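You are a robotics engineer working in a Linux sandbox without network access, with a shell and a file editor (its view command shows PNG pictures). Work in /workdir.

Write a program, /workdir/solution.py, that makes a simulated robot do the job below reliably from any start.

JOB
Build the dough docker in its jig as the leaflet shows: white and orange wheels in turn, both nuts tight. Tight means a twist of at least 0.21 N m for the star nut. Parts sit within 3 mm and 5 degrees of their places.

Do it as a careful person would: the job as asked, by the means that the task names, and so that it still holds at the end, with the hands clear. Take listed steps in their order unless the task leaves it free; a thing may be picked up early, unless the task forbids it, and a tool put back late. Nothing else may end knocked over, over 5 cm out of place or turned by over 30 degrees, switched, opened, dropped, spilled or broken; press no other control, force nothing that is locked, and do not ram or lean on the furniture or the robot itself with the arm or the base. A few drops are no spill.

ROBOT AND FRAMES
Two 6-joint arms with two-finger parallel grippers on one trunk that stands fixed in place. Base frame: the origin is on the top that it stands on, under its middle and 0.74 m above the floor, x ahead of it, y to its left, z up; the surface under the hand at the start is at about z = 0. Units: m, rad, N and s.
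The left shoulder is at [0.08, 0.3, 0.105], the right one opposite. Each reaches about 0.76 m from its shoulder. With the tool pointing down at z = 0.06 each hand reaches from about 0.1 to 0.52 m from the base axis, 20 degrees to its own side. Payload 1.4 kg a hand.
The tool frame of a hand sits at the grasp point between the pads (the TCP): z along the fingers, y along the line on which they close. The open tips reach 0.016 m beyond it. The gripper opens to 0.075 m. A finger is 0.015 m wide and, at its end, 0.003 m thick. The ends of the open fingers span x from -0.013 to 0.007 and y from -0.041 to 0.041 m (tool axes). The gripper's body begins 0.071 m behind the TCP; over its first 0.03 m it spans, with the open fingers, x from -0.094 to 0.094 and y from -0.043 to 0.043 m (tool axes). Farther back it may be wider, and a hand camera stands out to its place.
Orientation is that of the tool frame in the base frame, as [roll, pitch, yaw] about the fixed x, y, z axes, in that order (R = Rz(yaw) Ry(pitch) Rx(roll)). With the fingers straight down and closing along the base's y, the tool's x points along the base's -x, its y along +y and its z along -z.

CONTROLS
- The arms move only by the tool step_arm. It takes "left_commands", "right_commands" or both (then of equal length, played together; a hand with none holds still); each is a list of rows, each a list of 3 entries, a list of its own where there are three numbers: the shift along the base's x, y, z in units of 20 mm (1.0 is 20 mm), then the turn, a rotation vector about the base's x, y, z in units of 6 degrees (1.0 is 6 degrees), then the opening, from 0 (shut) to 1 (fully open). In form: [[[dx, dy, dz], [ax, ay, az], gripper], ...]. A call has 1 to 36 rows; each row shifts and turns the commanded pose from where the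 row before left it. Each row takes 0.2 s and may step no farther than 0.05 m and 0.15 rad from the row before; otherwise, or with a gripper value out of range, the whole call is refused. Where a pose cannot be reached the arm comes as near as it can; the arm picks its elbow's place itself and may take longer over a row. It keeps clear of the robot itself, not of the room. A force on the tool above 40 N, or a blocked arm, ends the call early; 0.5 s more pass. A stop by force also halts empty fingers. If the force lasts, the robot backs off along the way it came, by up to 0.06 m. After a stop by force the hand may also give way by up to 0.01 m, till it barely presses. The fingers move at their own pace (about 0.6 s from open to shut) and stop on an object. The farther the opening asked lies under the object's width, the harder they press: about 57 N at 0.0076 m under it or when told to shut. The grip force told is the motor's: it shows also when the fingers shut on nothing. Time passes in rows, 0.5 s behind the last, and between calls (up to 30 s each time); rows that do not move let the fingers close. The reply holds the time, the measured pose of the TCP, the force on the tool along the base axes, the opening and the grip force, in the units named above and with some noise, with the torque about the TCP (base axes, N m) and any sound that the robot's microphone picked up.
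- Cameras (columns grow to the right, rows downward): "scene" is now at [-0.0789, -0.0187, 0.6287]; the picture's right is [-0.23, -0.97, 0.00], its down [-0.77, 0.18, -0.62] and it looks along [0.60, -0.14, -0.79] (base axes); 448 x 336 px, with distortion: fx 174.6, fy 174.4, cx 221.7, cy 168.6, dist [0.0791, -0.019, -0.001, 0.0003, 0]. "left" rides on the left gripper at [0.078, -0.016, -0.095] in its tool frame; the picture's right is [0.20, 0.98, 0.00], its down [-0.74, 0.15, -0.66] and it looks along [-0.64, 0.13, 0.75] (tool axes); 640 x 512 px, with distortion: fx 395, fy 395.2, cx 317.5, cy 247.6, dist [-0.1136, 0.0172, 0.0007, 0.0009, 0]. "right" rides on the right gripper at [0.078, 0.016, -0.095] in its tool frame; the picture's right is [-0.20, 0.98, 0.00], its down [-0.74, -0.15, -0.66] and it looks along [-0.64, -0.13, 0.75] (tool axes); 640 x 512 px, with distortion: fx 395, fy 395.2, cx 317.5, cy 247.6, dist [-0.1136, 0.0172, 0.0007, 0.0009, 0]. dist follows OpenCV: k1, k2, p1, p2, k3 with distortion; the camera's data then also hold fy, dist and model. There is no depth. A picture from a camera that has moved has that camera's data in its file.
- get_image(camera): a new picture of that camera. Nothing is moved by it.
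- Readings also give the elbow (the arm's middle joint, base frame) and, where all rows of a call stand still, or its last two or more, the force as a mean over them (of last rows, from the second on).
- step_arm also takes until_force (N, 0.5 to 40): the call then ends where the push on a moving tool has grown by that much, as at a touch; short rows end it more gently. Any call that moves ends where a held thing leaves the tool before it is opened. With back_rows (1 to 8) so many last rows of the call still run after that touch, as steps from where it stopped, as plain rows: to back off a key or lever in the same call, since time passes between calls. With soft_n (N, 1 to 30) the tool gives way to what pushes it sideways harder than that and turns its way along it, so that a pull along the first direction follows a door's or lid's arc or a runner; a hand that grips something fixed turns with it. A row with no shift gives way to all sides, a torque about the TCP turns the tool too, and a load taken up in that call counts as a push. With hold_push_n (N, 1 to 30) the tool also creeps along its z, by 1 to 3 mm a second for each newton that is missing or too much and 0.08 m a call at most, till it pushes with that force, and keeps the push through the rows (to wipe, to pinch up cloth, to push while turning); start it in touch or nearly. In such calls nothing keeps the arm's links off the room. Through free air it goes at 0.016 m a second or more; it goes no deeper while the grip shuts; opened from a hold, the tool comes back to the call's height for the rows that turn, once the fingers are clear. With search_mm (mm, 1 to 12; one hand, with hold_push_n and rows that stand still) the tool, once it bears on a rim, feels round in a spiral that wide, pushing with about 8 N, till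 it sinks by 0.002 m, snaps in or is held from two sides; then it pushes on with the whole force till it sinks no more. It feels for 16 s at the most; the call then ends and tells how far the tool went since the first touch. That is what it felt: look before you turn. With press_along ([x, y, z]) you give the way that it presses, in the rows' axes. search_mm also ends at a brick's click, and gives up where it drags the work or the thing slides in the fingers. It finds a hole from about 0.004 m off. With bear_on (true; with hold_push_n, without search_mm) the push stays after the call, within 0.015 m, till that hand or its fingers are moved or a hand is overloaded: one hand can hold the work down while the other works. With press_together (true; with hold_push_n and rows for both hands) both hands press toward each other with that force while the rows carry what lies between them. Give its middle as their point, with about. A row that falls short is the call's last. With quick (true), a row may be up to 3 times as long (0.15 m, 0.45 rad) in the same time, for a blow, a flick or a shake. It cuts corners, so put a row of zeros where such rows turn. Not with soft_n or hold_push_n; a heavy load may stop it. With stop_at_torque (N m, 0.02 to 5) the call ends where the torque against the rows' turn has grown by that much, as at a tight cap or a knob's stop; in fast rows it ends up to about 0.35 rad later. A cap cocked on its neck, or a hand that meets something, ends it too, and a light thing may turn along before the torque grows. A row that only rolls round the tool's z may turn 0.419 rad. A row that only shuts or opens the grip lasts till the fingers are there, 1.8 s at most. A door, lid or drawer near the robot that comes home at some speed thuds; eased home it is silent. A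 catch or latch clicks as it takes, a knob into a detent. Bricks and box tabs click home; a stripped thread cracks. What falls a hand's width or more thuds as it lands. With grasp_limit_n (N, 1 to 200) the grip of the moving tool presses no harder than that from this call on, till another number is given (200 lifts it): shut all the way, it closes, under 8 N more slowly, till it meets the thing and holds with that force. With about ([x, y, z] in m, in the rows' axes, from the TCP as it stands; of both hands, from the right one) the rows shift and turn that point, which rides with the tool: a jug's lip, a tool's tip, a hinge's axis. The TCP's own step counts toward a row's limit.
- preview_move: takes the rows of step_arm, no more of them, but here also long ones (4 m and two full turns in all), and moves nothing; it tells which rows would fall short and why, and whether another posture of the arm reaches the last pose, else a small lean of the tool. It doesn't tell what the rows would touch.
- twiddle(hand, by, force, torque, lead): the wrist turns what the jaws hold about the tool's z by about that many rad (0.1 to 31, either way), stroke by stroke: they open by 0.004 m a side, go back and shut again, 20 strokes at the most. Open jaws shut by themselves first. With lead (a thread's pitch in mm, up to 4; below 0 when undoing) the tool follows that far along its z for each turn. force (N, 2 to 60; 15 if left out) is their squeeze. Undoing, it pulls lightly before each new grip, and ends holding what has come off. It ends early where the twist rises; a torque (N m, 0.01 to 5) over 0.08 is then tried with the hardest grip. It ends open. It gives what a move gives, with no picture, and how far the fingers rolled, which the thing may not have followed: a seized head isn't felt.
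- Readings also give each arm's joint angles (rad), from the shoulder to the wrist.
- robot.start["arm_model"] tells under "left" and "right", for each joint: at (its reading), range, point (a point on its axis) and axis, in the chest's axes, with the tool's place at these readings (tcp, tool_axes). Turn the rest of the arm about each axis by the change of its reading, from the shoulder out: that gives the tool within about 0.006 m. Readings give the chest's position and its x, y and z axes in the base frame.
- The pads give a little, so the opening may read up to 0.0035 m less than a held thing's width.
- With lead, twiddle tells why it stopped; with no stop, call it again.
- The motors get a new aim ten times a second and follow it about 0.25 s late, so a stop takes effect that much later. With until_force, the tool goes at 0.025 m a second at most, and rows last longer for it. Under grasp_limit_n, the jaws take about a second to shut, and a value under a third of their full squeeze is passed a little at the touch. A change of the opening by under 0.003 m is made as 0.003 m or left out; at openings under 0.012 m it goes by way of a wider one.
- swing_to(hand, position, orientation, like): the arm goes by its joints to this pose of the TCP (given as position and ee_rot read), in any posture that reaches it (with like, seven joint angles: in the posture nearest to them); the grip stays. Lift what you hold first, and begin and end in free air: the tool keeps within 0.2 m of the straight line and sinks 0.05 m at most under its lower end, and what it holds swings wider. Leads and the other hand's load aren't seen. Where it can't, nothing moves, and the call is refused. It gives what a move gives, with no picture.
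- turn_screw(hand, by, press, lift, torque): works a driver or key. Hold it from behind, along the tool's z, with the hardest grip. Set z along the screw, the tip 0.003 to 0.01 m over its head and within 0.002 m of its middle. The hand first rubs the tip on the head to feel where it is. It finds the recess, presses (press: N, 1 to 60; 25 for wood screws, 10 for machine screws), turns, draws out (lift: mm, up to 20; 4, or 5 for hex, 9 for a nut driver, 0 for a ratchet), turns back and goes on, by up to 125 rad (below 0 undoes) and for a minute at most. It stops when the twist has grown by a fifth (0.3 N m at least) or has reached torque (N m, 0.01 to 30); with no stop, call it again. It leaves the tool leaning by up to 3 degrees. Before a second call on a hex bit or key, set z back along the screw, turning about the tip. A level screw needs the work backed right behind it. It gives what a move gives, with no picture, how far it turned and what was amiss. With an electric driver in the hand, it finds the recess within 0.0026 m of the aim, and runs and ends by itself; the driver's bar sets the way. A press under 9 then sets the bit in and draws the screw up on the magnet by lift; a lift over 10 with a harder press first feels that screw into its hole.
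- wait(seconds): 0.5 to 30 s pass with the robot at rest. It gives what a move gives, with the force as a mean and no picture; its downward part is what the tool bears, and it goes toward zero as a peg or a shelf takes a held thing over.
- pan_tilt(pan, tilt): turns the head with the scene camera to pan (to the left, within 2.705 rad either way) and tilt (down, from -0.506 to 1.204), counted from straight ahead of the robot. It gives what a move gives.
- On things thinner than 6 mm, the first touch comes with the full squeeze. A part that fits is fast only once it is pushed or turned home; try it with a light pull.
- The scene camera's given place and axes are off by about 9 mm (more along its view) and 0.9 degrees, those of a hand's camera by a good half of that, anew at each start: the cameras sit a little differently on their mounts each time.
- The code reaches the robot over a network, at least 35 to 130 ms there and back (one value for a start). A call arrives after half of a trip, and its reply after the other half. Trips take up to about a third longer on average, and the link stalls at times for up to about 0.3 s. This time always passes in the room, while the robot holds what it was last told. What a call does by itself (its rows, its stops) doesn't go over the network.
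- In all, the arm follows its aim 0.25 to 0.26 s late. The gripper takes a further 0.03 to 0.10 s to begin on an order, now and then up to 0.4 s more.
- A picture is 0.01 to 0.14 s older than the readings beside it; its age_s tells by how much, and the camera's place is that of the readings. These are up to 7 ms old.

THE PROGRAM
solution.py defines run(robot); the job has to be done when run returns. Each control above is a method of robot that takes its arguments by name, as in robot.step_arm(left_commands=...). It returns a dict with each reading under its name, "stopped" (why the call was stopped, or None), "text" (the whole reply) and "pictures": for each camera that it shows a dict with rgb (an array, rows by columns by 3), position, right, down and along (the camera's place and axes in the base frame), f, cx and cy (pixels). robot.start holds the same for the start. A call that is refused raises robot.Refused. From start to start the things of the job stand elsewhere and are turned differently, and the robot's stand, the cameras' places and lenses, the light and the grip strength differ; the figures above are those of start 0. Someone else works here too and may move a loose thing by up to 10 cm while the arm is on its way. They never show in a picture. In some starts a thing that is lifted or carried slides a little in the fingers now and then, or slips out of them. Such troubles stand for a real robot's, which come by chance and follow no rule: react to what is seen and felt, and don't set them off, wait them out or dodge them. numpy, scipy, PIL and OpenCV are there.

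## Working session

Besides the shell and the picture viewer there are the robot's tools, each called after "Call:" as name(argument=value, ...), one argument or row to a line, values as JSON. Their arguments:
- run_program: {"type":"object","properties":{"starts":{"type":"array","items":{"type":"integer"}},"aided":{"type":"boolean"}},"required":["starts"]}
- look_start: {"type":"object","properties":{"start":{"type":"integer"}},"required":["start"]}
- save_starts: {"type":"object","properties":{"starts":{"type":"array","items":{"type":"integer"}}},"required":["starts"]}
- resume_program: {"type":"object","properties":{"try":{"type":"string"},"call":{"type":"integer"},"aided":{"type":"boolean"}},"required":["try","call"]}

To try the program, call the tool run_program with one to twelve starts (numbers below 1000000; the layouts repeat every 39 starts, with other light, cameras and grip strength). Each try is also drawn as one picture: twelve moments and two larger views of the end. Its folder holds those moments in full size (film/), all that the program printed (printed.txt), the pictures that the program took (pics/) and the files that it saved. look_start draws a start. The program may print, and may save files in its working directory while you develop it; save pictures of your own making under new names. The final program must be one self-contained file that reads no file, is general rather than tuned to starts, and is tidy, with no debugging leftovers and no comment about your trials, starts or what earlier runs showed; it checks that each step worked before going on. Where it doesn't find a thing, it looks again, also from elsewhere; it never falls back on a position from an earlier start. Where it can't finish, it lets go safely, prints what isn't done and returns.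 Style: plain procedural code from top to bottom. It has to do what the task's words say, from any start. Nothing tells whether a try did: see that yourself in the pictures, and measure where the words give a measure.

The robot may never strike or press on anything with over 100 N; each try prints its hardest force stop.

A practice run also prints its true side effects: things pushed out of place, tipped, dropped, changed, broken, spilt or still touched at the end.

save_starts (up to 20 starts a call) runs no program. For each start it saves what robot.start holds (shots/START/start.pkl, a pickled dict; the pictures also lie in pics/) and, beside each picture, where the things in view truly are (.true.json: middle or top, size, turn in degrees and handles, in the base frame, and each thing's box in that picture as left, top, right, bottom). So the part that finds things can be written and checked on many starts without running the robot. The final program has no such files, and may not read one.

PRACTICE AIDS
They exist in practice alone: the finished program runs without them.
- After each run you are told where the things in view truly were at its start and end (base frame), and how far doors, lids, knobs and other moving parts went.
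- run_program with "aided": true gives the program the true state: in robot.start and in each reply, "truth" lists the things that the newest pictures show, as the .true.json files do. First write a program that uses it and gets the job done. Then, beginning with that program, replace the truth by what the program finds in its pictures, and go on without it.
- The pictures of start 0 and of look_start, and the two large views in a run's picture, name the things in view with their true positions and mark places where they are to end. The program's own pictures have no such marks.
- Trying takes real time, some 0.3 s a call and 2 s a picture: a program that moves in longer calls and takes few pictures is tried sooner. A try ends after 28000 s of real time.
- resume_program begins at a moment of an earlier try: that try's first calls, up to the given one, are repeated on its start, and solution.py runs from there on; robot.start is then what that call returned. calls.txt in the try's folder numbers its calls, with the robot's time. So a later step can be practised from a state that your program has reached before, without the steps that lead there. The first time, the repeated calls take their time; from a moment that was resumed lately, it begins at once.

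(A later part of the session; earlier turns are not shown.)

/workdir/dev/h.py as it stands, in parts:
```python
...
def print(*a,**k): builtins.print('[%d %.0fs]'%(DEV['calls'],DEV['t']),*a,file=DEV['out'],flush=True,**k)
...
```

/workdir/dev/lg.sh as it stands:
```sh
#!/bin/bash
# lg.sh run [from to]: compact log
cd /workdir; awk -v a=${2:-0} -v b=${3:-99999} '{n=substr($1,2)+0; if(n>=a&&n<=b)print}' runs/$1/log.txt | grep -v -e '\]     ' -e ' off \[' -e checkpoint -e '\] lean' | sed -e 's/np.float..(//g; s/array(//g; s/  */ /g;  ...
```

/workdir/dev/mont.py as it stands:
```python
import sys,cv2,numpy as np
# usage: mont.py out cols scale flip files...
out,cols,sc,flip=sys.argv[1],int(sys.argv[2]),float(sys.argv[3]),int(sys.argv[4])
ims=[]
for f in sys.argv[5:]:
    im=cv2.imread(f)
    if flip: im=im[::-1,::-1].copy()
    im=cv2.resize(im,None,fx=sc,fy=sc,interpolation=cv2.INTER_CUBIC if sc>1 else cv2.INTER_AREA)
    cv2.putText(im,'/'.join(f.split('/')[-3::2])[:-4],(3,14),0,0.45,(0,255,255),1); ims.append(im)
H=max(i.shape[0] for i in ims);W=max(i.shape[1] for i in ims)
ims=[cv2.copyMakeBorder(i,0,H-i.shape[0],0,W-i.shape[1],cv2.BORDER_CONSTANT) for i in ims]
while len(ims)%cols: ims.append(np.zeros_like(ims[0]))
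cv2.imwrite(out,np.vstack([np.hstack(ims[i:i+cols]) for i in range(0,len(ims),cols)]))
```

Call:
run_program(
  starts=[80,84,91,94,97,99,107,113,115,116,51,53],
  aided=true,
)

```text
start 80: the program ran to its end; ended at 1125 s after 456 calls; force stops 0; side effects: none; picture: runs/026_start80/film.png
truly, at the start (base frame, m): long bolt middle [0.211, 0.154, 0.083], turned -77.0 degrees; side arm middle [0.26, 0.325, 0.004], turned -101.0 degrees; long bolt middle [0.255, 0.164, 0.083], turned -77.0 degrees; side arm middle [0.47, 0.099, 0.004], turned 5.0 degrees; pin wheel middle [0.125, 0.384, 0.011], turned 74.0 degrees; pin wheel middle [0.199, 0.726, 0.011], turned -120.0 degrees; pin wheel middle [0.51, 0.658, 0.011], turned -133.0 degrees; pin wheel middle [0.22, 0.436, 0.011], turned -96.0 degrees; pin wheel middle [0.404, 0.564, 0.011], turned 69.0 degrees; docker handle middle [0.364, 0.189, 0.078], turned -77.0 degrees; star nut middle [0.27, 0.526, 0.008], turned 22.0 degrees; star nut middle [0.311, 0.635, 0.008], turned 23.0 degrees; thumb nut middle [0.38, -0.12, 0.007], turned -90.0 degrees; ring burr middle [0.318, -0.46, 0.012], turned -90.0 degrees; grain mill leaflet middle [0.634, -0.25, 0.133], turned -90.0 degrees; bridge middle [0.48, -0.085, 0.005], turned -90.0 degrees
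truly, at the end (base frame, m): long bolt middle [0.315, 0.43, 0.085], turned 0.0 degrees; side arm middle [0.342, 0.43, 0.022], turned 180.0 degrees; long bolt middle [0.37, 0.43, 0.085], turned 0.0 degrees; side arm middle [0.342, 0.43, 0.141], turned -1.0 degrees; pin wheel middle [0.314, 0.43, 0.037], turned -1.0 degrees; pin wheel middle [0.314, 0.43, 0.059], turned 180.0 degrees; pin wheel middle [0.314, 0.43, 0.125], turned -143.0 degrees; pin wheel middle [0.314, 0.43, 0.103], turned -36.0 degrees; pin wheel middle [0.314, 0.43, 0.081], turned 108.0 degrees; docker handle middle [0.425, 0.43, 0.082], turned -90.0 degrees; star nut middle [0.315, 0.43, 0.162], turned 1.0 degrees; star nut middle [0.37, 0.43, 0.161], turned -1.0 degrees; spindle middle [0.415, -0.522, 0.081], turned -90.0 degrees; spindle holder middle [0.415, -0.522, 0.015], turned -90.0 degrees; bolt rack middle [0.27, 0.167, 0.035], turned -77.0 degrees; sieve frame middle [0.33, -0.685, 0.02], turned -90.0 degrees
done 12
calls 456 sim 1125 real 1090 cpu 102 MB 1192

start 84: the program ran to its end; ended at 2833 s after 1351 calls; force stops 0; side effects: none; picture: runs/026_start84/film.png
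truly, at the start (base frame, m): long bolt middle [0.21, 0.066, 0.083], turned -80.0 degrees; side arm middle [0.358, 0.248, 0.004], turned -2.0 degrees; side arm middle [0.406, 0.419, 0.004], turned -2.0 degrees; pin wheel middle [0.181, 0.581, 0.011], turned 66.0 degrees; pin wheel middle [0.259, 0.192, 0.011], turned -112.0 degrees; pin wheel middle [0.427, 0.5, 0.011], turned -23.0 degrees; pin wheel middle [0.243, 0.454, 0.011], turned 128.0 degrees; pin wheel middle [0.336, 0.621, 0.011], turned 169.0 degrees; docker handle middle [0.365, 0.093, 0.078], turned -80.0 degrees; star nut middle [0.348, 0.496, 0.008], turned 171.0 degrees; star nut middle [0.432, 0.157, 0.008], turned -63.0 degrees; thumb nut middle [0.38, -0.22, 0.007], turned -90.0 degrees; bridge middle [0.48, -0.185, 0.005], turned -90.0 degrees; flour bin middle [0.276, -0.205, 0.023], turned -90.0 degrees; dough docker leaflet middle [0.59, 0.371, 0.133], turned -86.0 degrees; hopper middle [0.39, -0.115, 0.023], turned -90.0 degrees
truly, at the end (base frame, m): long bolt middle [0.37, 0.33, 0.085], turned 0.0 degrees; side arm middle [0.342, 0.33, 0.141], turned 1.0 degrees; long bolt middle [0.315, 0.33, 0.085], turned -90.0 degrees; side arm middle [0.343, 0.33, 0.022], turned 0.0 degrees; pin wheel middle [0.316, 0.33, 0.081], turned -109.0 degrees; pin wheel middle [0.315, 0.33, 0.103], turned -147.0 degrees; pin wheel middle [0.316, 0.329, 0.037], turned 147.0 degrees; pin wheel middle [0.316, 0.329, 0.059], turned 147.0 degrees; pin wheel middle [0.315, 0.33, 0.125], turned 33.0 degrees; docker handle middle [0.426, 0.33, 0.082], turned -90.0 degrees; star nut middle [0.37, 0.33, 0.162], turned -180.0 degrees; star nut middle [0.315, 0.33, 0.161], turned -60.0 degrees; ring burr middle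 [0.318, -0.56, 0.012], turned -90.0 degrees; flour bin middle [0.276, -0.205, 0.023], turned -90.0 degrees; spindle middle [0.415, -0.622, 0.081], turned -90.0 degrees; thumb nut middle [0.38, -0.22, 0.007], turned -90.0 degrees
done 12
calls 1351 sim 2833 real 2405 cpu 255 MB 1184

start 91: the program ran to its end; ended at 1916 s after 843 calls; force stops 0; side effects: none; picture: runs/026_start91/film.png
truly, at the start (base frame, m): long bolt middle [0.202, 0.186, 0.083], turned -79.0 degrees; side arm middle [0.346, 0.09, 0.004], turned -27.0 degrees; long bolt middle [0.246, 0.194, 0.083], turned -79.0 degrees; side arm middle [0.472, 0.266, 0.004], turned 119.0 degrees; pin wheel middle [0.249, 0.609, 0.011], turned -166.0 degrees; pin wheel middle [0.205, 0.474, 0.011], turned -55.0 degrees; pin wheel middle [0.362, 0.559, 0.011], turned -88.0 degrees; pin wheel middle [0.194, 0.381, 0.011], turned -63.0 degrees; pin wheel middle [0.411, 0.672, 0.011], turned 63.0 degrees; docker handle middle [0.356, 0.216, 0.078], turned -79.0 degrees; star nut middle [0.438, 0.517, 0.008], turned 142.0 degrees; star nut middle [0.469, 0.344, 0.008], turned -24.0 degrees; thumb nut middle [0.38, -0.12, 0.007], turned -90.0 degrees; ring burr middle [0.318, -0.46, 0.012], turned -90.0 degrees; grain mill leaflet middle [0.634, -0.25, 0.133], turned -90.0 degrees; spindle middle [0.415, -0.522, 0.081], turned -90.0 degrees
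truly, at the end (base frame, m): long bolt middle [0.313, 0.43, 0.085], turned 0.0 degrees; side arm middle [0.341, 0.43, 0.023], turned -1.0 degrees; side arm middle [0.472, 0.266, 0.004], turned 119.0 degrees; pin wheel middle [0.314, 0.429, 0.037], turned 144.0 degrees; pin wheel middle [0.313, 0.43, 0.059], turned -142.0 degrees; pin wheel middle [0.313, 0.43, 0.081], turned -108.0 degrees; pin wheel middle [0.312, 0.43, 0.103], turned -108.0 degrees; pin wheel middle [0.312, 0.43, 0.125], turned 36.0 degrees; docker handle middle [0.413, 0.419, 0.096], turned -101.0 degrees; star nut middle [0.438, 0.517, 0.008], turned 142.0 degrees; star nut middle [0.469, 0.344, 0.008], turned -24.0 degrees; spindle middle [0.415, -0.522, 0.081], turned -90.0 degrees; spindle holder middle [0.415, -0.522, 0.015], turned -90.0 degrees; bolt rack middle [0.261, 0.197, 0.035], turned -79.0 degrees; sieve frame middle [0.33, -0.685, 0.02], turned -90.0 degrees; flour bin middle [0.276, -0.105, 0.023], turned -90.0 degrees
done 8
calls 843 sim 1916 real 1600 cpu 205 MB 1052

start 94: the program ran to its end; ended at 3075 s after 1489 calls; force stops 0; side effects: none; picture: runs/026_start94/film.png
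truly, at the start (base frame, m): long bolt middle [0.294, -0.187, 0.083], turned -106.0 degrees; side arm middle [0.195, -0.296, 0.004], turned 100.0 degrees; long bolt middle [0.338, -0.199, 0.083], turned -106.0 degrees; side arm middle [0.229, -0.042, 0.004], turned -94.0 degrees; pin wheel middle [0.141, -0.104, 0.011], turned -62.0 degrees; pin wheel middle [0.132, 0.08, 0.011], turned -10.0 degrees; pin wheel middle [0.283, 0.143, 0.011], turned -130.0 degrees; pin wheel middle [0.406, 0.051, 0.011], turned -169.0 degrees; pin wheel middle [0.475, 0.138, 0.011], turned -121.0 degrees; docker handle middle [0.446, -0.229, 0.078], turned -106.0 degrees; star nut middle [0.493, -0.161, 0.008], turned -20.0 degrees; star nut middle [0.43, -0.355, 0.008], turned -179.0 degrees; bolt rack middle [0.352, -0.203, 0.035], turned -106.0 degrees; hopper middle [0.39, -0.515, 0.023], turned -90.0 degrees; burr housing middle [0.27, -0.5, 0.019], turned -90.0 degrees; bridge middle [0.48, -0.585, 0.005], turned -90.0 degrees
truly, at the end (base frame, m): long bolt middle [0.315, -0.07, 0.085], turned -90.0 degrees; side arm middle [0.195, -0.296, 0.004], turned 100.0 degrees; long bolt middle [0.37, -0.07, 0.085], turned -90.0 degrees; side arm middle [0.342, -0.07, 0.022], turned -179.0 degrees; pin wheel middle [0.315, -0.069, 0.037], turned -143.0 degrees; pin wheel middle [0.315, -0.07, 0.059], turned -71.0 degrees; pin wheel middle [0.316, -0.069, 0.081], turned -144.0 degrees; pin wheel middle [0.315, -0.07, 0.103], turned -144.0 degrees; pin wheel middle [0.315, -0.07, 0.125], turned -144.0 degrees; docker handle middle [0.443, -0.069, 0.082], turned -93.0 degrees; star nut middle [0.493, -0.161, 0.008], turned -20.0 degrees; star nut middle [0.43, -0.355, 0.008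], turned -179.0 degrees; burr housing middle [0.27, -0.5, 0.019], turned -90.0 degrees; hopper middle [0.39, -0.515, 0.023], turned -90.0 degrees; flour bin middle [0.276, -0.605, 0.023], turned -90.0 degrees; bolt rack middle [0.352, -0.203, 0.035], turned -106.0 degrees
done 8
calls 1489 sim 3075 real 2518 cpu 305 MB 1028

start 97: the program ran to its end; ended at 1051 s after 495 calls; force stops 0; side effects: none; picture: runs/026_start97/film.png
truly, at the start (base frame, m): long bolt middle [0.187, -0.13, 0.083], turned -110.0 degrees; side arm middle [0.435, -0.088, 0.004], turned 127.0 degrees; long bolt middle [0.229, -0.145, 0.083], turned -110.0 degrees; side arm middle [0.56, -0.279, 0.004], turned -142.0 degrees; pin wheel middle [0.161, 0.21, 0.011], turned 11.0 degrees; pin wheel middle [0.194, 0.045, 0.011], turned -176.0 degrees; pin wheel middle [0.435, 0.309, 0.011], turned -129.0 degrees; pin wheel middle [0.334, 0.108, 0.011], turned -123.0 degrees; docker handle middle [0.334, -0.184, 0.078], turned -110.0 degrees; star nut middle [0.243, 0.136, 0.008], turned -81.0 degrees; star nut middle [0.426, 0.118, 0.008], turned -110.0 degrees; hopper middle [0.39, -0.415, 0.023], turned -90.0 degrees; burr housing middle [0.27, -0.4, 0.019], turned -90.0 degrees; bolt rack middle [0.243, -0.15, 0.035], turned -110.0 degrees; bridge middle [0.48, -0.485, 0.005], turned -90.0 degrees; thumb nut middle [0.38, -0.52, 0.007], turned -90.0 degrees
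truly, at the end (base frame, m): long bolt middle [0.187, -0.13, 0.083], turned -110.0 degrees; side arm middle [0.435, -0.088, 0.004], turned 127.0 degrees; long bolt middle [0.229, -0.145, 0.083], turned -110.0 degrees; side arm middle [0.56, -0.279, 0.004], turned -142.0 degrees; pin wheel middle [0.161, 0.21, 0.011], turned 11.0 degrees; pin wheel middle [0.272, 0.204, 0.011], turned -169.0 degrees; pin wheel middle [0.194, 0.045, 0.011], turned -176.0 degrees; pin wheel middle [0.334, 0.108, 0.011], turned -123.0 degrees; docker handle middle [0.334, -0.184, 0.078], turned -110.0 degrees; star nut middle [0.243, 0.136, 0.008], turned -81.0 degrees; star nut middle [0.426, 0.118, 0.008], turned -110.0 degrees; burr housing middle [0.27, -0.4, 0.019], turned -90.0 degrees; flour bin middle [0.276, -0.505, 0.023], turned -90.0 degrees; hopper middle [0.39, -0.415, 0.023], turned -90.0 degrees; thumb nut middle [0.38, -0.52, 0.007], turned -90.0 degrees; bolt rack middle [0.243, -0.15, 0.035], turned -110.0 degrees
done 0
calls 495 sim 1051 real 902 cpu 114 MB 333

start 99: the program ran to its end; ended at 2214 s after 1015 calls; force stops 0; side effects: none; picture: runs/026_start99/film.png
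truly, at the start (base frame, m): long bolt middle [0.363, -0.226, 0.083], turned -90.0 degrees; side arm middle [0.472, -0.093, 0.004], turned -23.0 degrees; long bolt middle [0.408, -0.226, 0.083], turned -90.0 degrees; side arm middle [0.186, -0.146, 0.004], turned 38.0 degrees; pin wheel middle [0.261, 0.144, 0.011], turned 169.0 degrees; pin wheel middle [0.158, -0.056, 0.011], turned -169.0 degrees; pin wheel middle [0.356, 0.298, 0.011], turned -37.0 degrees; pin wheel middle [0.362, 0.202, 0.011], turned -30.0 degrees; docker handle middle [0.52, -0.226, 0.078], turned -90.0 degrees; star nut middle [0.22, -0.258, 0.008], turned -126.0 degrees; bolt rack middle [0.423, -0.226, 0.035], turned -90.0 degrees; hopper middle [0.39, -0.415, 0.023], turned -90.0 degrees; burr housing middle [0.27, -0.4, 0.019], turned -90.0 degrees; bridge middle [0.48, -0.485, 0.005], turned -90.0 degrees; thumb nut middle [0.38, -0.52, 0.007], turned -90.0 degrees; flour bin middle [0.276, -0.505, 0.023], turned -90.0 degrees
truly, at the end (base frame, m): long bolt middle [0.37, 0.03, 0.085], turned -90.0 degrees; side arm middle [0.342, 0.03, 0.141], turned 1.0 degrees; long bolt middle [0.315, 0.03, 0.085], turned -90.0 degrees; side arm middle [0.343, 0.031, 0.022], turned -180.0 degrees; pin wheel middle [0.316, 0.03, 0.125], turned -144.0 degrees; pin wheel middle [0.315, 0.03, 0.103], turned -110.0 degrees; pin wheel middle [0.315, 0.03, 0.081], turned -112.0 degrees; pin wheel middle [0.316, 0.03, 0.059], turned -72.0 degrees; pin wheel middle [0.315, 0.03, 0.037], turned 2.0 degrees; docker handle middle [0.426, 0.031, 0.082], turned -90.0 degrees; star nut middle [0.37, 0.03, 0.162], turned -63.0 degrees; burr housing middle [0.27, -0.4, 0.019], turned -90.0 degrees;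 flour bin middle [0.276, -0.505, 0.023], turned -90.0 degrees; hopper middle [0.39, -0.415, 0.023], turned -90.0 degrees; thumb nut middle [0.38, -0.52, 0.007], turned -90.0 degrees; bridge middle [0.48, -0.485, 0.005], turned -90.0 degrees
done 11
calls 1015 sim 2214 real 1850 cpu 202 MB 1143

start 107: the program ran to its end; ended at 1440 s after 642 calls; force stops 0; side effects: none; picture: runs/026_start107/film.png
truly, at the start (base frame, m): long bolt middle [0.272, 0.081, 0.083], turned -92.0 degrees; side arm middle [0.157, 0.265, 0.004], turned -112.0 degrees; long bolt middle [0.317, 0.079, 0.083], turned -92.0 degrees; side arm middle [0.283, 0.198, 0.004], turned 76.0 degrees; pin wheel middle [0.289, 0.47, 0.011], turned -81.0 degrees; pin wheel middle [0.248, 0.608, 0.011], turned -97.0 degrees; pin wheel middle [0.417, 0.559, 0.011], turned 113.0 degrees; pin wheel middle [0.165, 0.381, 0.011], turned -76.0 degrees; pin wheel middle [0.401, 0.455, 0.011], turned 3.0 degrees; docker handle middle [0.429, 0.076, 0.078], turned -92.0 degrees; star nut middle [0.496, 0.279, 0.008], turned -169.0 degrees; star nut middle [0.368, 0.2, 0.008], turned 66.0 degrees; thumb nut middle [0.38, -0.22, 0.007], turned -90.0 degrees; bridge middle [0.48, -0.185, 0.005], turned -90.0 degrees; hopper middle [0.39, -0.115, 0.023], turned -90.0 degrees; grain mill leaflet middle [0.634, -0.35, 0.133], turned -90.0 degrees
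truly, at the end (base frame, m): long bolt middle [0.315, 0.33, 0.085], turned -1.0 degrees; side arm middle [0.342, 0.33, 0.141], turned -179.0 degrees; side arm middle [0.342, 0.33, 0.022], turned -180.0 degrees; pin wheel middle [0.315, 0.329, 0.037], turned -144.0 degrees; pin wheel middle [0.315, 0.329, 0.059], turned -177.0 degrees; pin wheel middle [0.316, 0.33, 0.125], turned 72.0 degrees; pin wheel middle [0.315, 0.33, 0.103], turned -35.0 degrees; pin wheel middle [0.316, 0.33, 0.081], turned 2.0 degrees; docker handle middle [0.426, 0.33, 0.082], turned -91.0 degrees; star nut middle [0.496, 0.279, 0.008], turned -169.0 degrees; star nut middle [0.37, 0.33, 0.161], turned 120.0 degrees; ring burr middle [0.318, -0.56, 0.012], turned -90.0 degrees; spindle middle [0.415, -0.622, 0.081], turned -90.0 degrees; spindle holder middle [0.415, -0.622, 0.015], turned -90.0 degrees; hopper middle [0.39, -0.115, 0.023], turned -90.0 degrees; bridge middle [0.48, -0.185, 0.005], turned -90.0 degrees
done 11
calls 642 sim 1440 real 1330 cpu 143 MB 1449

start 113: the program ran to its end; ended at 1537 s after 799 calls; force stops 0; side effects: none; picture: runs/026_start113/film.png
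truly, at the start (base frame, m): long bolt middle [0.162, 0.141, 0.083], turned -81.0 degrees; side arm middle [0.181, 0.271, 0.004], turned 168.0 degrees; long bolt middle [0.207, 0.148, 0.083], turned -81.0 degrees; side arm middle [0.422, 0.164, 0.004], turned -92.0 degrees; pin wheel middle [0.231, 0.361, 0.011], turned 124.0 degrees; pin wheel middle [0.193, 0.457, 0.011], turned 149.0 degrees; pin wheel middle [0.438, 0.572, 0.011], turned -134.0 degrees; pin wheel middle [0.32, 0.437, 0.011], turned -3.0 degrees; pin wheel middle [0.465, 0.449, 0.011], turned -152.0 degrees; docker handle middle [0.317, 0.167, 0.078], turned -81.0 degrees; star nut middle [0.484, 0.147, 0.008], turned -32.0 degrees; star nut middle [0.262, 0.261, 0.008], turned 26.0 degrees; thumb nut middle [0.38, -0.22, 0.007], turned -90.0 degrees; bridge middle [0.48, -0.185, 0.005], turned -90.0 degrees; flour bin middle [0.276, -0.205, 0.023], turned -90.0 degrees; hopper middle [0.39, -0.115, 0.023], turned -90.0 degrees
truly, at the end (base frame, m): long bolt middle [0.359, 0.33, 0.085], turned 0.0 degrees; side arm middle [0.181, 0.271, 0.004], turned 168.0 degrees; long bolt middle [0.315, 0.33, 0.085], turned -90.0 degrees; side arm middle [0.418, 0.16, 0.012], turned -90.0 degrees; pin wheel middle [0.231, 0.361, 0.011], turned 124.0 degrees; pin wheel middle [0.193, 0.457, 0.011], turned 149.0 degrees; pin wheel middle [0.438, 0.572, 0.011], turned -134.0 degrees; pin wheel middle [0.32, 0.437, 0.011], turned -3.0 degrees; pin wheel middle [0.465, 0.449, 0.011], turned -152.0 degrees; docker handle middle [0.353, 0.239, 0.078], turned -47.0 degrees; star nut middle [0.484, 0.147, 0.008], turned -32.0 degrees; star nut middle [0.389, 0.485, 0.008], turned 0.0 degrees; ring burr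 middle [0.318, -0.56, 0.012], turned -90.0 degrees; spindle middle [0.415, -0.622, 0.081], turned -90.0 degrees; bolt rack middle [0.272, 0.201, 0.035], turned -92.0 degrees; flour bin middle [0.276, -0.205, 0.023], turned -90.0 degrees
done 2
calls 799 sim 1537 real 1440 cpu 165 MB 1056

start 115: the program ran to its end; ended at 1238 s after 521 calls; force stops 0; side effects: none; picture: runs/026_start115/film.png
truly, at the start (base frame, m): long bolt middle [0.331, 0.204, 0.083], turned -115.0 degrees; side arm middle [0.434, 0.606, 0.004], turned 103.0 degrees; long bolt middle [0.372, 0.185, 0.083], turned -115.0 degrees; side arm middle [0.196, 0.14, 0.004], turned -104.0 degrees; pin wheel middle [0.136, 0.562, 0.011], turned -73.0 degrees; pin wheel middle [0.199, 0.691, 0.011], turned 156.0 degrees; pin wheel middle [0.292, 0.597, 0.011], turned 97.0 degrees; pin wheel middle [0.378, 0.515, 0.011], turned -174.0 degrees; pin wheel middle [0.207, 0.465, 0.011], turned 49.0 degrees; docker handle middle [0.474, 0.138, 0.078], turned -115.0 degrees; star nut middle [0.46, 0.518, 0.008], turned -77.0 degrees; star nut middle [0.153, 0.336, 0.008], turned -168.0 degrees; thumb nut middle [0.38, -0.12, 0.007], turned -90.0 degrees; ring burr middle [0.318, -0.46, 0.012], turned -90.0 degrees; grain mill leaflet middle [0.634, -0.25, 0.133], turned -90.0 degrees; spindle middle [0.415, -0.522, 0.081], turned -90.0 degrees
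truly, at the end (base frame, m): long bolt middle [0.315, 0.43, 0.085], turned -91.0 degrees; side arm middle [0.343, 0.429, 0.141], turned 0.0 degrees; long bolt middle [0.37, 0.43, 0.085], turned -90.0 degrees; side arm middle [0.343, 0.43, 0.022], turned 0.0 degrees; pin wheel middle [0.315, 0.43, 0.081], turned -145.0 degrees; pin wheel middle [0.315, 0.43, 0.059], turned 107.0 degrees; pin wheel middle [0.315, 0.429, 0.037], turned 68.0 degrees; pin wheel middle [0.316, 0.429, 0.103], turned -108.0 degrees; pin wheel middle [0.316, 0.43, 0.125], turned -1.0 degrees; docker handle middle [0.426, 0.43, 0.082], turned -90.0 degrees; star nut middle [0.315, 0.43, 0.162], turned 4.0 degrees; star nut middle [0.37, 0.43, 0.161], turned -180.0 degrees; ring burr middle [0.318, -0.46, 0.012], turned -90.0 degrees; spindle middle [0.415, -0.522, 0.081], turned -90.0 degrees; spindle holder middle [0.415, -0.522, 0.015], turned -90.0 degrees; bolt rack middle [0.402, 0.23, 0.035], turned -122.0 degrees
done 12
calls 521 sim 1238 real 1181 cpu 121 MB 1036

start 116: the program ran to its end; ended at 1431 s after 650 calls; force stops 0; side effects: none; picture: runs/026_start116/film.png
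truly, at the start (base frame, m): long bolt middle [0.244, 0.193, 0.083], turned -110.0 degrees; side arm middle [0.454, 0.24, 0.004], turned -70.0 degrees; long bolt middle [0.286, 0.178, 0.083], turned -110.0 degrees; side arm middle [0.19, 0.45, 0.004], turned 144.0 degrees; pin wheel middle [0.37, 0.688, 0.011], turned -87.0 degrees; pin wheel middle [0.457, 0.653, 0.011], turned 167.0 degrees; pin wheel middle [0.289, 0.682, 0.011], turned -159.0 degrees; pin wheel middle [0.31, 0.589, 0.011], turned -147.0 degrees; pin wheel middle [0.215, 0.57, 0.011], turned 76.0 degrees; docker handle middle [0.392, 0.141, 0.078], turned -110.0 degrees; star nut middle [0.463, 0.545, 0.008], turned 83.0 degrees; star nut middle [0.132, 0.353, 0.008], turned 15.0 degrees; thumb nut middle [0.38, -0.12, 0.007], turned -90.0 degrees; ring burr middle [0.318, -0.46, 0.012], turned -90.0 degrees; grain mill leaflet middle [0.634, -0.25, 0.133], turned -90.0 degrees; spindle middle [0.415, -0.522, 0.081], turned -90.0 degrees
truly, at the end (base frame, m): long bolt middle [0.37, 0.43, 0.085], turned -90.0 degrees; side arm middle [0.454, 0.24, 0.004], turned -70.0 degrees; long bolt middle [0.338, 0.505, 0.015], turned 146.0 degrees; side arm middle [0.19, 0.45, 0.004], turned 144.0 degrees; pin wheel middle [0.37, 0.688, 0.011], turned -87.0 degrees; pin wheel middle [0.457, 0.653, 0.011], turned 167.0 degrees; pin wheel middle [0.289, 0.682, 0.011], turned -159.0 degrees; pin wheel middle [0.31, 0.589, 0.011], turned -147.0 degrees; pin wheel middle [0.215, 0.57, 0.011], turned 76.0 degrees; docker handle middle [0.392, 0.141, 0.078], turned -110.0 degrees; star nut middle [0.463, 0.545, 0.008], turned 83.0 degrees; star nut middle [0.218, 0.28, 0.008], turned 49.0 degrees;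 spindle middle [0.415, -0.522, 0.081], turned -90.0 degrees; spindle holder middle [0.415, -0.522, 0.015], turned -90.0 degrees; bolt rack middle [0.3, 0.173, 0.035], turned -110.0 degrees; sieve frame middle [0.33, -0.685, 0.02], turned -90.0 degrees
done 1
calls 650 sim 1431 real 1239 cpu 175 MB 731

start 51: the program ran to its end; ended at 1608 s after 882 calls; force stops 0; side effects: none; picture: runs/026_start51/film.png
truly, at the start (base frame, m): long bolt middle [0.177, 0.167, 0.083], turned -99.0 degrees; side arm middle [0.394, 0.234, 0.004], turned 108.0 degrees; side arm middle [0.461, 0.21, 0.004], turned 100.0 degrees; pin wheel middle [0.212, 0.279, 0.011], turned -80.0 degrees; pin wheel middle [0.251, 0.639, 0.011], turned 139.0 degrees; pin wheel middle [0.123, 0.438, 0.011], turned -106.0 degrees; pin wheel middle [0.296, 0.474, 0.011], turned -37.0 degrees; pin wheel middle [0.437, 0.526, 0.011], turned 36.0 degrees; docker handle middle [0.332, 0.142, 0.078], turned -99.0 degrees; star nut middle [0.438, 0.435, 0.008], turned 23.0 degrees; thumb nut middle [0.38, -0.22, 0.007], turned -90.0 degrees; bridge middle [0.48, -0.185, 0.005], turned -90.0 degrees; flour bin middle [0.276, -0.205, 0.023], turned -90.0 degrees; hopper middle [0.39, -0.115, 0.023], turned -90.0 degrees; dough docker leaflet middle [0.624, 0.322, 0.133], turned -89.0 degrees; bolt rack middle [0.236, 0.157, 0.035], turned -99.0 degrees
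truly, at the end (base frame, m): long bolt middle [0.327, 0.33, 0.085], turned 0.0 degrees; side arm middle [0.203, 0.534, 0.004], turned -119.0 degrees; long bolt middle [0.37, 0.33, 0.085], turned -90.0 degrees; side arm middle [0.461, 0.21, 0.004], turned 100.0 degrees; pin wheel middle [0.212, 0.279, 0.011], turned -80.0 degrees; pin wheel middle [0.251, 0.639, 0.011], turned 139.0 degrees; pin wheel middle [0.123, 0.438, 0.011], turned -106.0 degrees; pin wheel middle [0.296, 0.474, 0.011], turned -37.0 degrees; pin wheel middle [0.437, 0.526, 0.011], turned 36.0 degrees; docker handle middle [0.332, 0.142, 0.078], turned -99.0 degrees; star nut middle [0.438, 0.435, 0.008], turned 23.0 degrees; star nut middle [0.237, 0.071, 0.008], turned 34.0 degrees; ring burr middle [0.318, -0.56, 0.012], turned -90.0 degrees; spindle middle [0.415, -0.622, 0.081], turned -90.0 degrees; flour bin middle [0.276, -0.205, 0.023], turned -90.0 degrees; bolt rack middle [0.236, 0.157, 0.035], turned -99.0 degrees
done 2
calls 882 sim 1608 real 1517 cpu 130 MB 501

start 53: the program ran to its end; ended at 1067 s after 422 calls; force stops 0; side effects: none; picture: runs/026_start53/film.png
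truly, at the start (base frame, m): long bolt middle [0.186, 0.063, 0.083], turned -80.0 degrees; side arm middle [0.193, 0.42, 0.004], turned 119.0 degrees; long bolt middle [0.23, 0.07, 0.083], turned -80.0 degrees; side arm middle [0.277, 0.174, 0.004], turned 148.0 degrees; pin wheel middle [0.373, 0.231, 0.011], turned -167.0 degrees; pin wheel middle [0.206, 0.543, 0.011], turned 173.0 degrees; pin wheel middle [0.442, 0.58, 0.011], turned -17.0 degrees; pin wheel middle [0.297, 0.538, 0.011], turned 108.0 degrees; pin wheel middle [0.457, 0.481, 0.011], turned -69.0 degrees; docker handle middle [0.341, 0.09, 0.078], turned -80.0 degrees; star nut middle [0.302, 0.436, 0.008], turned -126.0 degrees; star nut middle [0.376, 0.453, 0.008], turned 32.0 degrees; thumb nut middle [0.38, -0.22, 0.007], turned -90.0 degrees; flour bin middle [0.276, -0.205, 0.023], turned -90.0 degrees; bridge middle [0.48, -0.185, 0.005], turned -90.0 degrees; hopper middle [0.39, -0.115, 0.023], turned -90.0 degrees
truly, at the end (base frame, m): long bolt middle [0.37, 0.33, 0.085], turned -1.0 degrees; side arm middle [0.342, 0.33, 0.022], turned 1.0 degrees; long bolt middle [0.315, 0.33, 0.085], turned -90.0 degrees; side arm middle [0.342, 0.33, 0.141], turned 179.0 degrees; pin wheel middle [0.314, 0.33, 0.125], turned 180.0 degrees; pin wheel middle [0.315, 0.33, 0.103], turned 108.0 degrees; pin wheel middle [0.314, 0.33, 0.081], turned -35.0 degrees; pin wheel middle [0.314, 0.33, 0.059], turned 72.0 degrees; pin wheel middle [0.314, 0.33, 0.037], turned -68.0 degrees; docker handle middle [0.427, 0.33, 0.082], turned -89.0 degrees; star nut middle [0.315, 0.33, 0.161], turned -120.0 degrees; star nut middle [0.37, 0.33, 0.162], turned 0.0 degrees; ring burr middle [0.318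, -0.56, 0.012], turned -90.0 degrees; flour bin middle [0.276, -0.205, 0.023], turned -90.0 degrees; spindle middle [0.415, -0.622, 0.081], turned -90.0 degrees; thumb nut middle [0.38, -0.22, 0.007], turned -90.0 degrees
done 12
calls 422 sim 1067 real 1016 cpu 101 MB 1053
```

```bash
cd /workdir; cat > dev/ov.sh <<'E'
#!/bin/bash
# one-line overview of runs
cd /workdir; for r in "$@"; do echo "== $r"; python3 - $r <<'P'
import re,sys
out=[]
for l in open(f'runs/{sys.argv[1]}/log.txt'):
    m=re.match(r'\[(\d+) \d+s\] (.*)',l)
    if not m: continue
    c,t=m.groups()
    if t.startswith('STEP'):
        k=re.match(r'STEP (\w+).* (\d) cost (\S+) (\w+)',t); out.append(f'|{c}:{k[1][:2]}{k[2] if k[2]!="0" else ""}{k[4][0].upper()}'+('INF' if k[3]=='inf' else ''))
    elif t.startswith('located') and 'None' in t: out.append('noloc')
    elif t.startswith('over') : out.append('o')
    elif t.startswith('  over'): out.append('b')
    elif t.startswith('inspect') and 'None' in t: out.append('noinsp')
    elif t.startswith('in hand') and float(t.split()[3])<.6: out.append('ih'+t.split()[3][1:])
    elif t.startswith('  found'): out.append('F'+t.split()[1])
    elif t.startswith('NO ROUTE'): out.append('NR')
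    elif t.startswith('move aside'): out.append(f'{c}:aside')
    elif t.startswith('cut short'): out.append('cut')
    elif 'slipped' in t: out.append('SLIP')
    elif t.startswith('!!'): out.append(t.split()[-1])
    elif t.startswith('strokes'): out.append(f'{c}:T')
s=' '.join(out); s=re.sub(r'(\b\S+)(?: \1\b){2,}',lambda m:f'{m[1]}x{len(m[0].split())}',s); print(s)
P
done
E
chmod +x dev/ov.sh; dev/ov.sh $(cd runs; ls -d 026_*)
```

```text
== 026_start107
72:aside |85:boL b |113:boL b |142:siL o |176:whL o |201:whL o |229:whL o |258:whL o |286:whL o |315:haL o |348:siL cut ox4 |423:nuL o |450:nuL noloc F13 489:aside noloc |492:nu1NINF F13 527:aside noloc |530:nu2NINF F13 565:aside noloc |568:nu3NINF F13 603:aside noloc |606:nu4NINF F13
== 026_start113
63:aside 63:aside |76:boL bx6 |157:boL ih.59 b |183:siL ox8 F13 |326:si1L ox8 F13 |483:si2L ox8 one one cut F13 |646:si3L F13 728:aside |728:si4NINF F13
== 026_start115
69:aside |83:boL ih.57 b |108:boL noloc F13 |146:bo1L b |175:siL o noinsp |203:whL o |233:whL o |265:whL o |295:whL o |325:whL o |356:haL o |385:siL o |419:nuL o |443:nuL F13 |490:nu1L o
== 026_start116
70:aside |83:boL b F12 F12 |269:bo1L b |299:boNINF F12 |369:bo1NINF F12 |439:bo2NINF F12 |509:bo3NINF F12 |579:bo4NINF F12
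== 026_start51
64:aside |80:boL ih.54 b |105:boL ih.58 b |133:siL ox8 F13 |275:si1L ox8 F13 |422:si2L ox8 F13 |576:si3L ox8 F13 |730:si4L ox8 F13
== 026_start53
|72:boL b |98:boL b |124:siL o |157:whL o |184:whL o |213:whL o |244:whL o |276:whL o |306:haL o |339:siL o |370:nuL o |396:nuL o
== 026_start80
75:aside |88:boL ih.58 b |112:boL b |139:siL o noinsp |171:whL o |199:whL o |228:whL o |257:whL o |288:whL o |320:haL o o |367:siL o |399:nuL o |426:nuL o
== 026_start84
|72:boL b b |108:boL b |139:siL ox7 |237:whL o noinspx4 F13 F13 |346:wh1L o noinspx4 F13 F13 |454:wh2L o noinspx4 F12 noinspx8 F12 |653:wh3L ox8 noinspx4 F13 F12 |883:wh4L o |913:whL o o 953:aside |969:whL o |997:whL o |1029:whNINF F13 |1065:wh1L o o |1106:haL o o |1156:siL F13 |1202:si1L F13 |1248:si2L o |1281:nuL o o |1321:nuL o
== 026_start91
|69:boL b |97:boL b |123:siL ox3 |176:whL o |206:whL o |236:whL o |269:whL noloc F13 |308:wh1L o |336:whL o |364:haL o noinspx4 F12 noinspx8 F12 |562:ha1NINF F12 |632:ha2NINF F12 |702:ha3NINF F12 |772:ha4NINF F12
== 026_start94
|132:boR bx3 |181:boR ih.54 bx4 |245:siR o o |293:whR ih.58 o |318:whR o |343:whR ih.56 o |371:whR o |401:whL noloc F13 |476:wh1L o |509:haR ox7 noinspx3 F12 noinspx7 F12 |928:ha1NINF F12 |1068:ha2NINF F12 |1208:ha3NINF F12 |1348:ha4NINF F12
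== 026_start97
|128:boR noloc F13 |201:bo1R noloc F13 |274:bo2R noloc F13 |347:bo3R noloc F13 |420:bo4R noloc F13
== 026_start99
128:aside |128:boR b |153:boR b |179:siL ox8 F13 |351:si1L o o |394:whL o |422:whR o |452:whL o |482:whL o |509:whL o |537:haR o |573:siL o |607:nuR ox4 663:aside |663:nuNINF F13 734:aside |734:nu1NINF F13 804:aside |804:nu2NINF F13 874:aside |874:nu3NINF F13 944:aside |944:nu4NINF F13
```

```bash
cd /workdir && W=170 dev/lg.sh 026_start107 345 500; python3 dev/mont.py /tmp/m.png 2 0.7 0 $(ls runs/026_start107/v_045[0-9].jpg | head -1) runs/026_start107/v_0492.jpg $(ls runs/026_start97/v_013[0-9].jpg | head -1) $(ls runs/026_start97/v_020[2-9].jpg | head -1)
```

```text
[345] inspect handle (0.83, [-0.23, -0.78, 0.62, 0.82, -0.68, -1.31]))
[348] inspect handle (0.83, [-0.01, 0.85, 0.24, -1.07, -0.32, -0.64]))
[348] STEP side arm blue 0 cost 5.3 left (-0.0), 11.0))
[352] located side arm (0.9, [0.13, -0.65, -0.91, 0.06, 0.44, -0.86]))
[356] cut short: 
[357] at grip [0.99 1.01 -1.39 0.29 -0.06 0.32]
[360] in hand 0.82 0.82 [-0.33 -0.35 -0.13 -0.13 -0.61 0.58]
[363] in hand 0.77 0.77 [0.33 0. 0.1 0.16 0.46 -0.02]
[365] in hand 0.79 0.79 [-0.42 -0.05 0.24 -0.23 -0.36 -0.11]
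[367] in hand 0.77 0.77 [-0.09 0.07 -0.02 -0.06 0.19 -0.01]
[367] tips -0.02 [1, 1] [-0.69 -0.02 -0.26 -1.27 -2.12 -0.74]
[373] over [2.53 -0.29 2.81 -0.2 -0.66 0.18] ('true along/across', [2.55, 0.03]), 'z', 0.5))
[374] entered [0.09 0.14 -2.44 0.1 -1.07 0.1] [2.9 1.1 4.8 -0.06 0.27 0.03]
[377] in hand 0.83 0.83 [0.25 0.37 1.08 0.34 2.62 -0.91]
[379] in hand 0.84 0.84 [-0.07 0.01 0.01 -0.03 0.2 0.11]
[381] in hand 0.83 0.83 [-0.01 0.05 0.04 0.08 0.03 -0.]
[381] tips -0.02 [1, 1] [0.74 0.95 0.01 1.86 -0.8 0.02]
[387] over [1.39 0.19 3.4 -0.12 -0.11 0.03] ('true along/across', [2.51, 0.08]), 'z', 1.2))
[388] entered [1.42 0.53 0.08 0.31 -1.71 0.04] [3. 0. 6.4 -0.08 0.28 0.03]
[391] in hand 0.86 0.86 [-0.05 0.05 0.82 0.08 2.04 -0.27]
[393] in hand 0.84 0.84 [0.04 -0.01 0.03 -0.15 -0.08 0.03]
[395] in hand 0.83 0.83 [-0.07 0.07 0.03 0.04 0.18 0.11]
[395] tips -0.02 [1, 1] [-0.58 -0.05 -0. -0.03 0.13 -0.]
[400] over [0.27 0.46 2.79 -0.17 -0.32 0.19] ('true along/across', [3.5 , 1.08]), 'z', 0.2))
[401] entered [0.41 0.16 0.02 0.07 -1.05 0.06] [2.9 0.9 5.9 -0.06 0.27 -0.04]
[404] in hand 0.84 0.84 [-0.05 -0.05 0.56 -0.01 1.39 -0.2]
[406] in hand 0.86 0.86 [-0.02 -0.01 0.04 -0.08 -0.01 0.02]
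[408] in hand 0.82 0.82 [-0.06 0.06 0.03 0.03 0.07 0.03]
[408] tips -0.02 [1, 1] [0.06 -0.1 -0. -0.08 0.35 -0.]
[412] over [0.4 -0.32 3.42 -0.27 -0.17 -0.24] ('true along/across', [-0.48, -0.02]), 'z', 0.1))
[413] entered [1.47 0.5 -6.78 -0.05 -0.25 -0.] [3. -0.1 2.2 -0.02 0.05 -0.05]
[414] entered [1.6 0.17 -12.64 -0.06 -0.2 -0.05] [2.5 2. 0.7 -0.03 0.05 -0.04]
[415] down [-0.09 0.47 9.41 0.01 0.37 0.] 0.00 [-3.4 -0.9 -2.9 -0.04 -0.03 -0.09]
[420] inspect side arm (0.91, [-0.46, 1.21, -1.83, 0.26, -1.63, 0.71]))
[423] inspect side arm (0.88, [-0.04, 0.3 , -2. , -0.05, -1.91, 0.37]))
[423] STEP nut black 0 cost 0.9 left (-31.0), 22.0))
[427] located nut (0.95, [-1.31, -0.49, -1.19, 0.02, 0.07, 0.7]))
[432] at grip [-1.09 0.1 0.4 0.06 -0.1 0.03]
[435] in hand 0.90 0.90 [0.53 -0.07 -0.09 0.01 -0.32 0.38]
[438] in hand 0.94 0.94 [-0.31 0.25 0.22 0.21 0.15 -0.38]
[438] tips 0 [1] [-0.85 -0.76 -1.23]
[442] over [-0.03 -0.3 3.54 0.11 0.06 0.19] ('true along/across', [0.87, -0.48]), 'z', 0.6))
[443] entered [-0.59 -0.06 -6.81 -0.07 0.11 -0.11] [2.3 -0.4 3. 0.04 0.14 0.06]
[447] inspect nut (0.95, [0.17, 0.46, -0.48, 0.13, 0.03, 59.96]))
[450] inspect nut (0.96, [0.14, -1.07, -0.58, 0.02, 0.14, 60.77]))
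[450] STEP nut black 0 cost 12.5 left (29.0), 34.0))
[454] located nut None
[454] look around
[489] found 13
[489] move aside nut [0.49 0.28] 5.14 left [0.26 0.48]
[492] located nut None
[492] STEP nut black 1 cost inf None None
[492] look around
```

View /tmp/m.png

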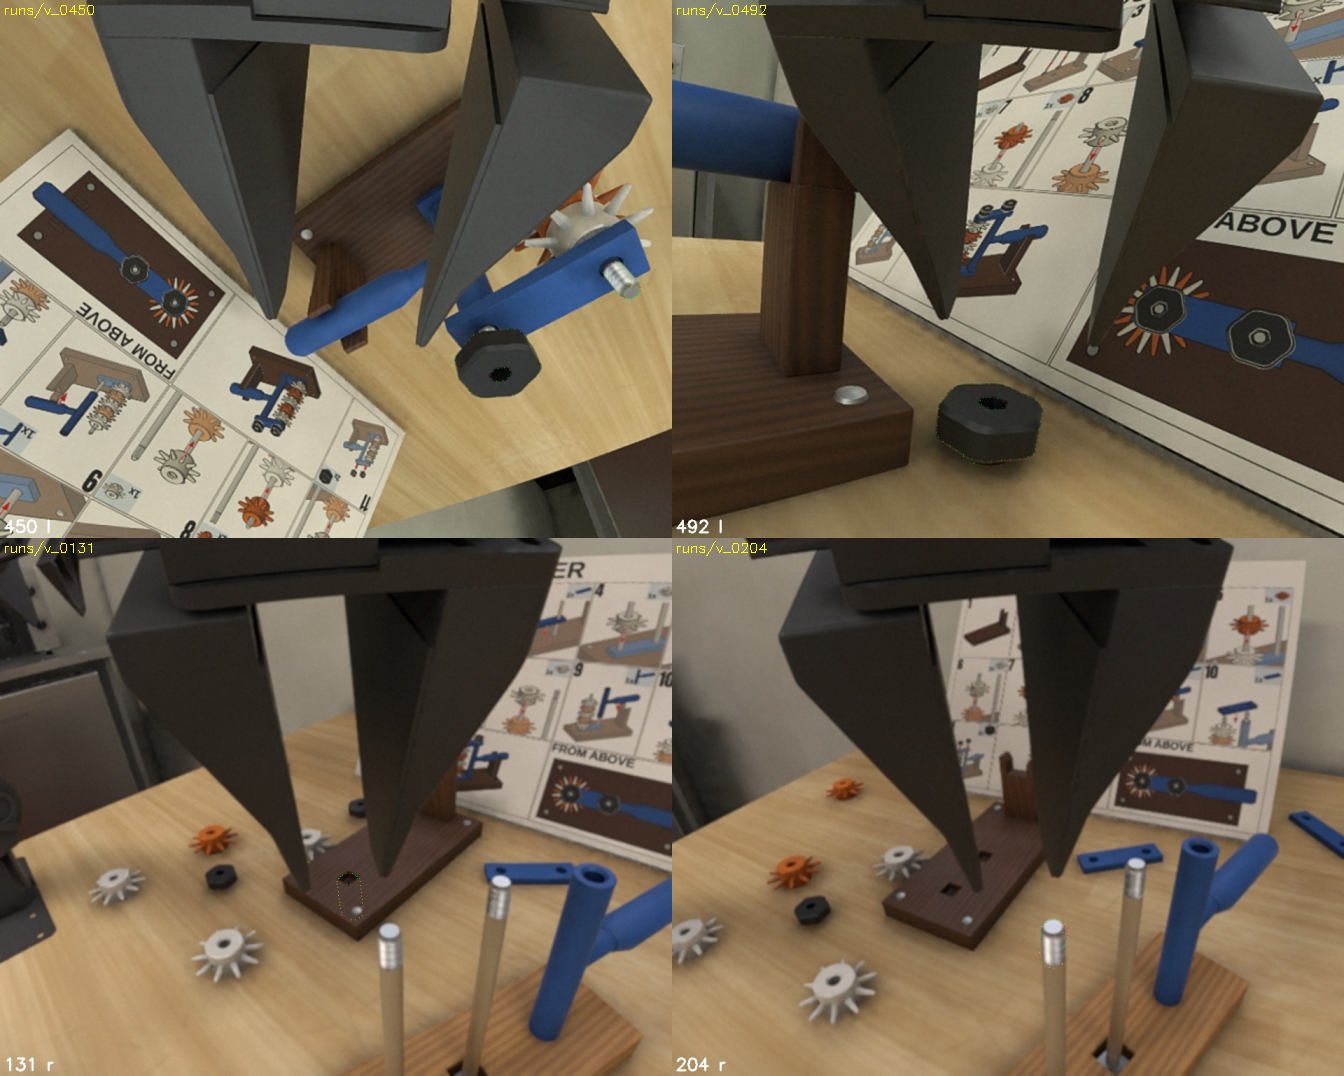

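```bash
cd /workdir && W=260 dev/lg.sh 026_start97 0 205; grep -e "off \[" -e '\]     ' runs/026_start97/log.txt | cut -c1-330; ls runs/026_start97/ck* runs/026_start107/ck*| tr '\n' ' '
```

```text
[128] jig [351.55 21.93] -0.43 [2. 3. 3. 10. 6. 2. 9. 4. 8. 0. 1. 3. 4. 1. 2. 5.]
[128] STEP bolt None 0 cost 1.4 right (75.0), 20.0))
[131] located bolt None
[131] look around
[201] found 13
[201] STEP bolt None 1 cost 2.0 right (59.0), 20.0))
[204] located bolt None
[204] look around
[128 350s]     rack wood [ 243. -150.   35.] [ 11.61  11.97 -23.  ]
[128 350s]     bolt None [ 187. -130.   83.] [11.16 12.3  -0.  ]
[128 350s]     bolt None [ 229. -145.   83.] [11.49 12.05 -0.  ]
[128 350s]     handle blue [ 334. -184.   78.] [10.76 13.49  2.  ]
[128 350s]     wheel white [334. 108.  11.] [-22.28  -7.11   0.  ]
[128 350s]     wheel white [161. 210.  11.] [-19.03  -5.38   0.  ]
[128 350s]     wheel white [194.  45.  11.] [-21.88  -6.09   0.  ]
[128 350s]     wheel orange [272. 204.  11.] [-19.67  -8.04   0.  ]
[128 350s]     wheel orange [435. 309.  11.] [-17.91  -6.24   0.  ]
[128 350s]     side arm blue [435. -88.   4.] [-22.32  -9.92   0.  ]
[128 350s]     side arm blue [435. -88.   4.] [23.67 -0.16  0.  ]
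[128 350s]     nut black [243. 136.   8.] [-20.57  -6.57   0.  ]
[128 350s]     nut black [426. 118.   8.] [-18.04  -7.92   0.  ]
[128 350s] left off [-0.07  1.27  0.15  2.7  -2.24 -2.1 ] [0.59 0.14 0.18 0.09 0.03 0.39] flex [-0.   -0.04 -0.07 -0.33 -0.18 -0.2 ] bl [-0.02 -0.07 -0.   -0.11 -0.21 -0.05] mount [ 0.66  4.46 -4.44] [0.87 0.42 0.57] [-0.02  0.11 -0.04] foot [-2.07 -0.55 -2.61] [ 0.02 -2.03]
[128 350s] right off [-0.08  0.54  0.26 -4.41  0.82  1.68] [0.6  0.42 0.45 0.6  0.4  0.79] flex [ 0.   -0.04 -0.06 -0.29 -0.22 -0.2 ] bl [ 0.   -0.07 -0.   -0.1  -0.21 -0.05] mount [-0.18 -4.89  6.99] [2.37 3.37 2.78] [-0.01  0.03  0.12] foot [ 1.96 -0.03 -2.19] [ 0.07 -1.  ]
runs/026_start107/ck_113.pkl runs/026_start107/ck_142.pkl runs/026_start107/ck_176.pkl runs/026_start107/ck_201.pkl runs/026_start107/ck_229.pkl runs/026_start107/ck_258.pkl runs/026_start107/ck_286.pkl runs/026_start107/ck_315.pkl runs/026_start107/ck_348.pkl runs/026_start107/ck_423.pkl runs/026_start107/ck_450.pkl runs/026_start107/ck_454.pkl runs/026_start107/ck_492.pkl runs/026_start107/ck_530.pkl runs/026_start107/ck_568.pkl runs/026_start107/ck_606.pkl runs/026_start107/ck_642.pkl runs/026_start107/ck_85.pkl runs/026_start97/ck_128.pkl runs/026_start97/ck_131.pkl runs/026_start97/ck_204.pkl runs/026_start97/ck_277.pkl runs/026_start97/ck_350.pkl runs/026_start97/ck_424.pkl runs/026_start97/ck_495.pkl 
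```

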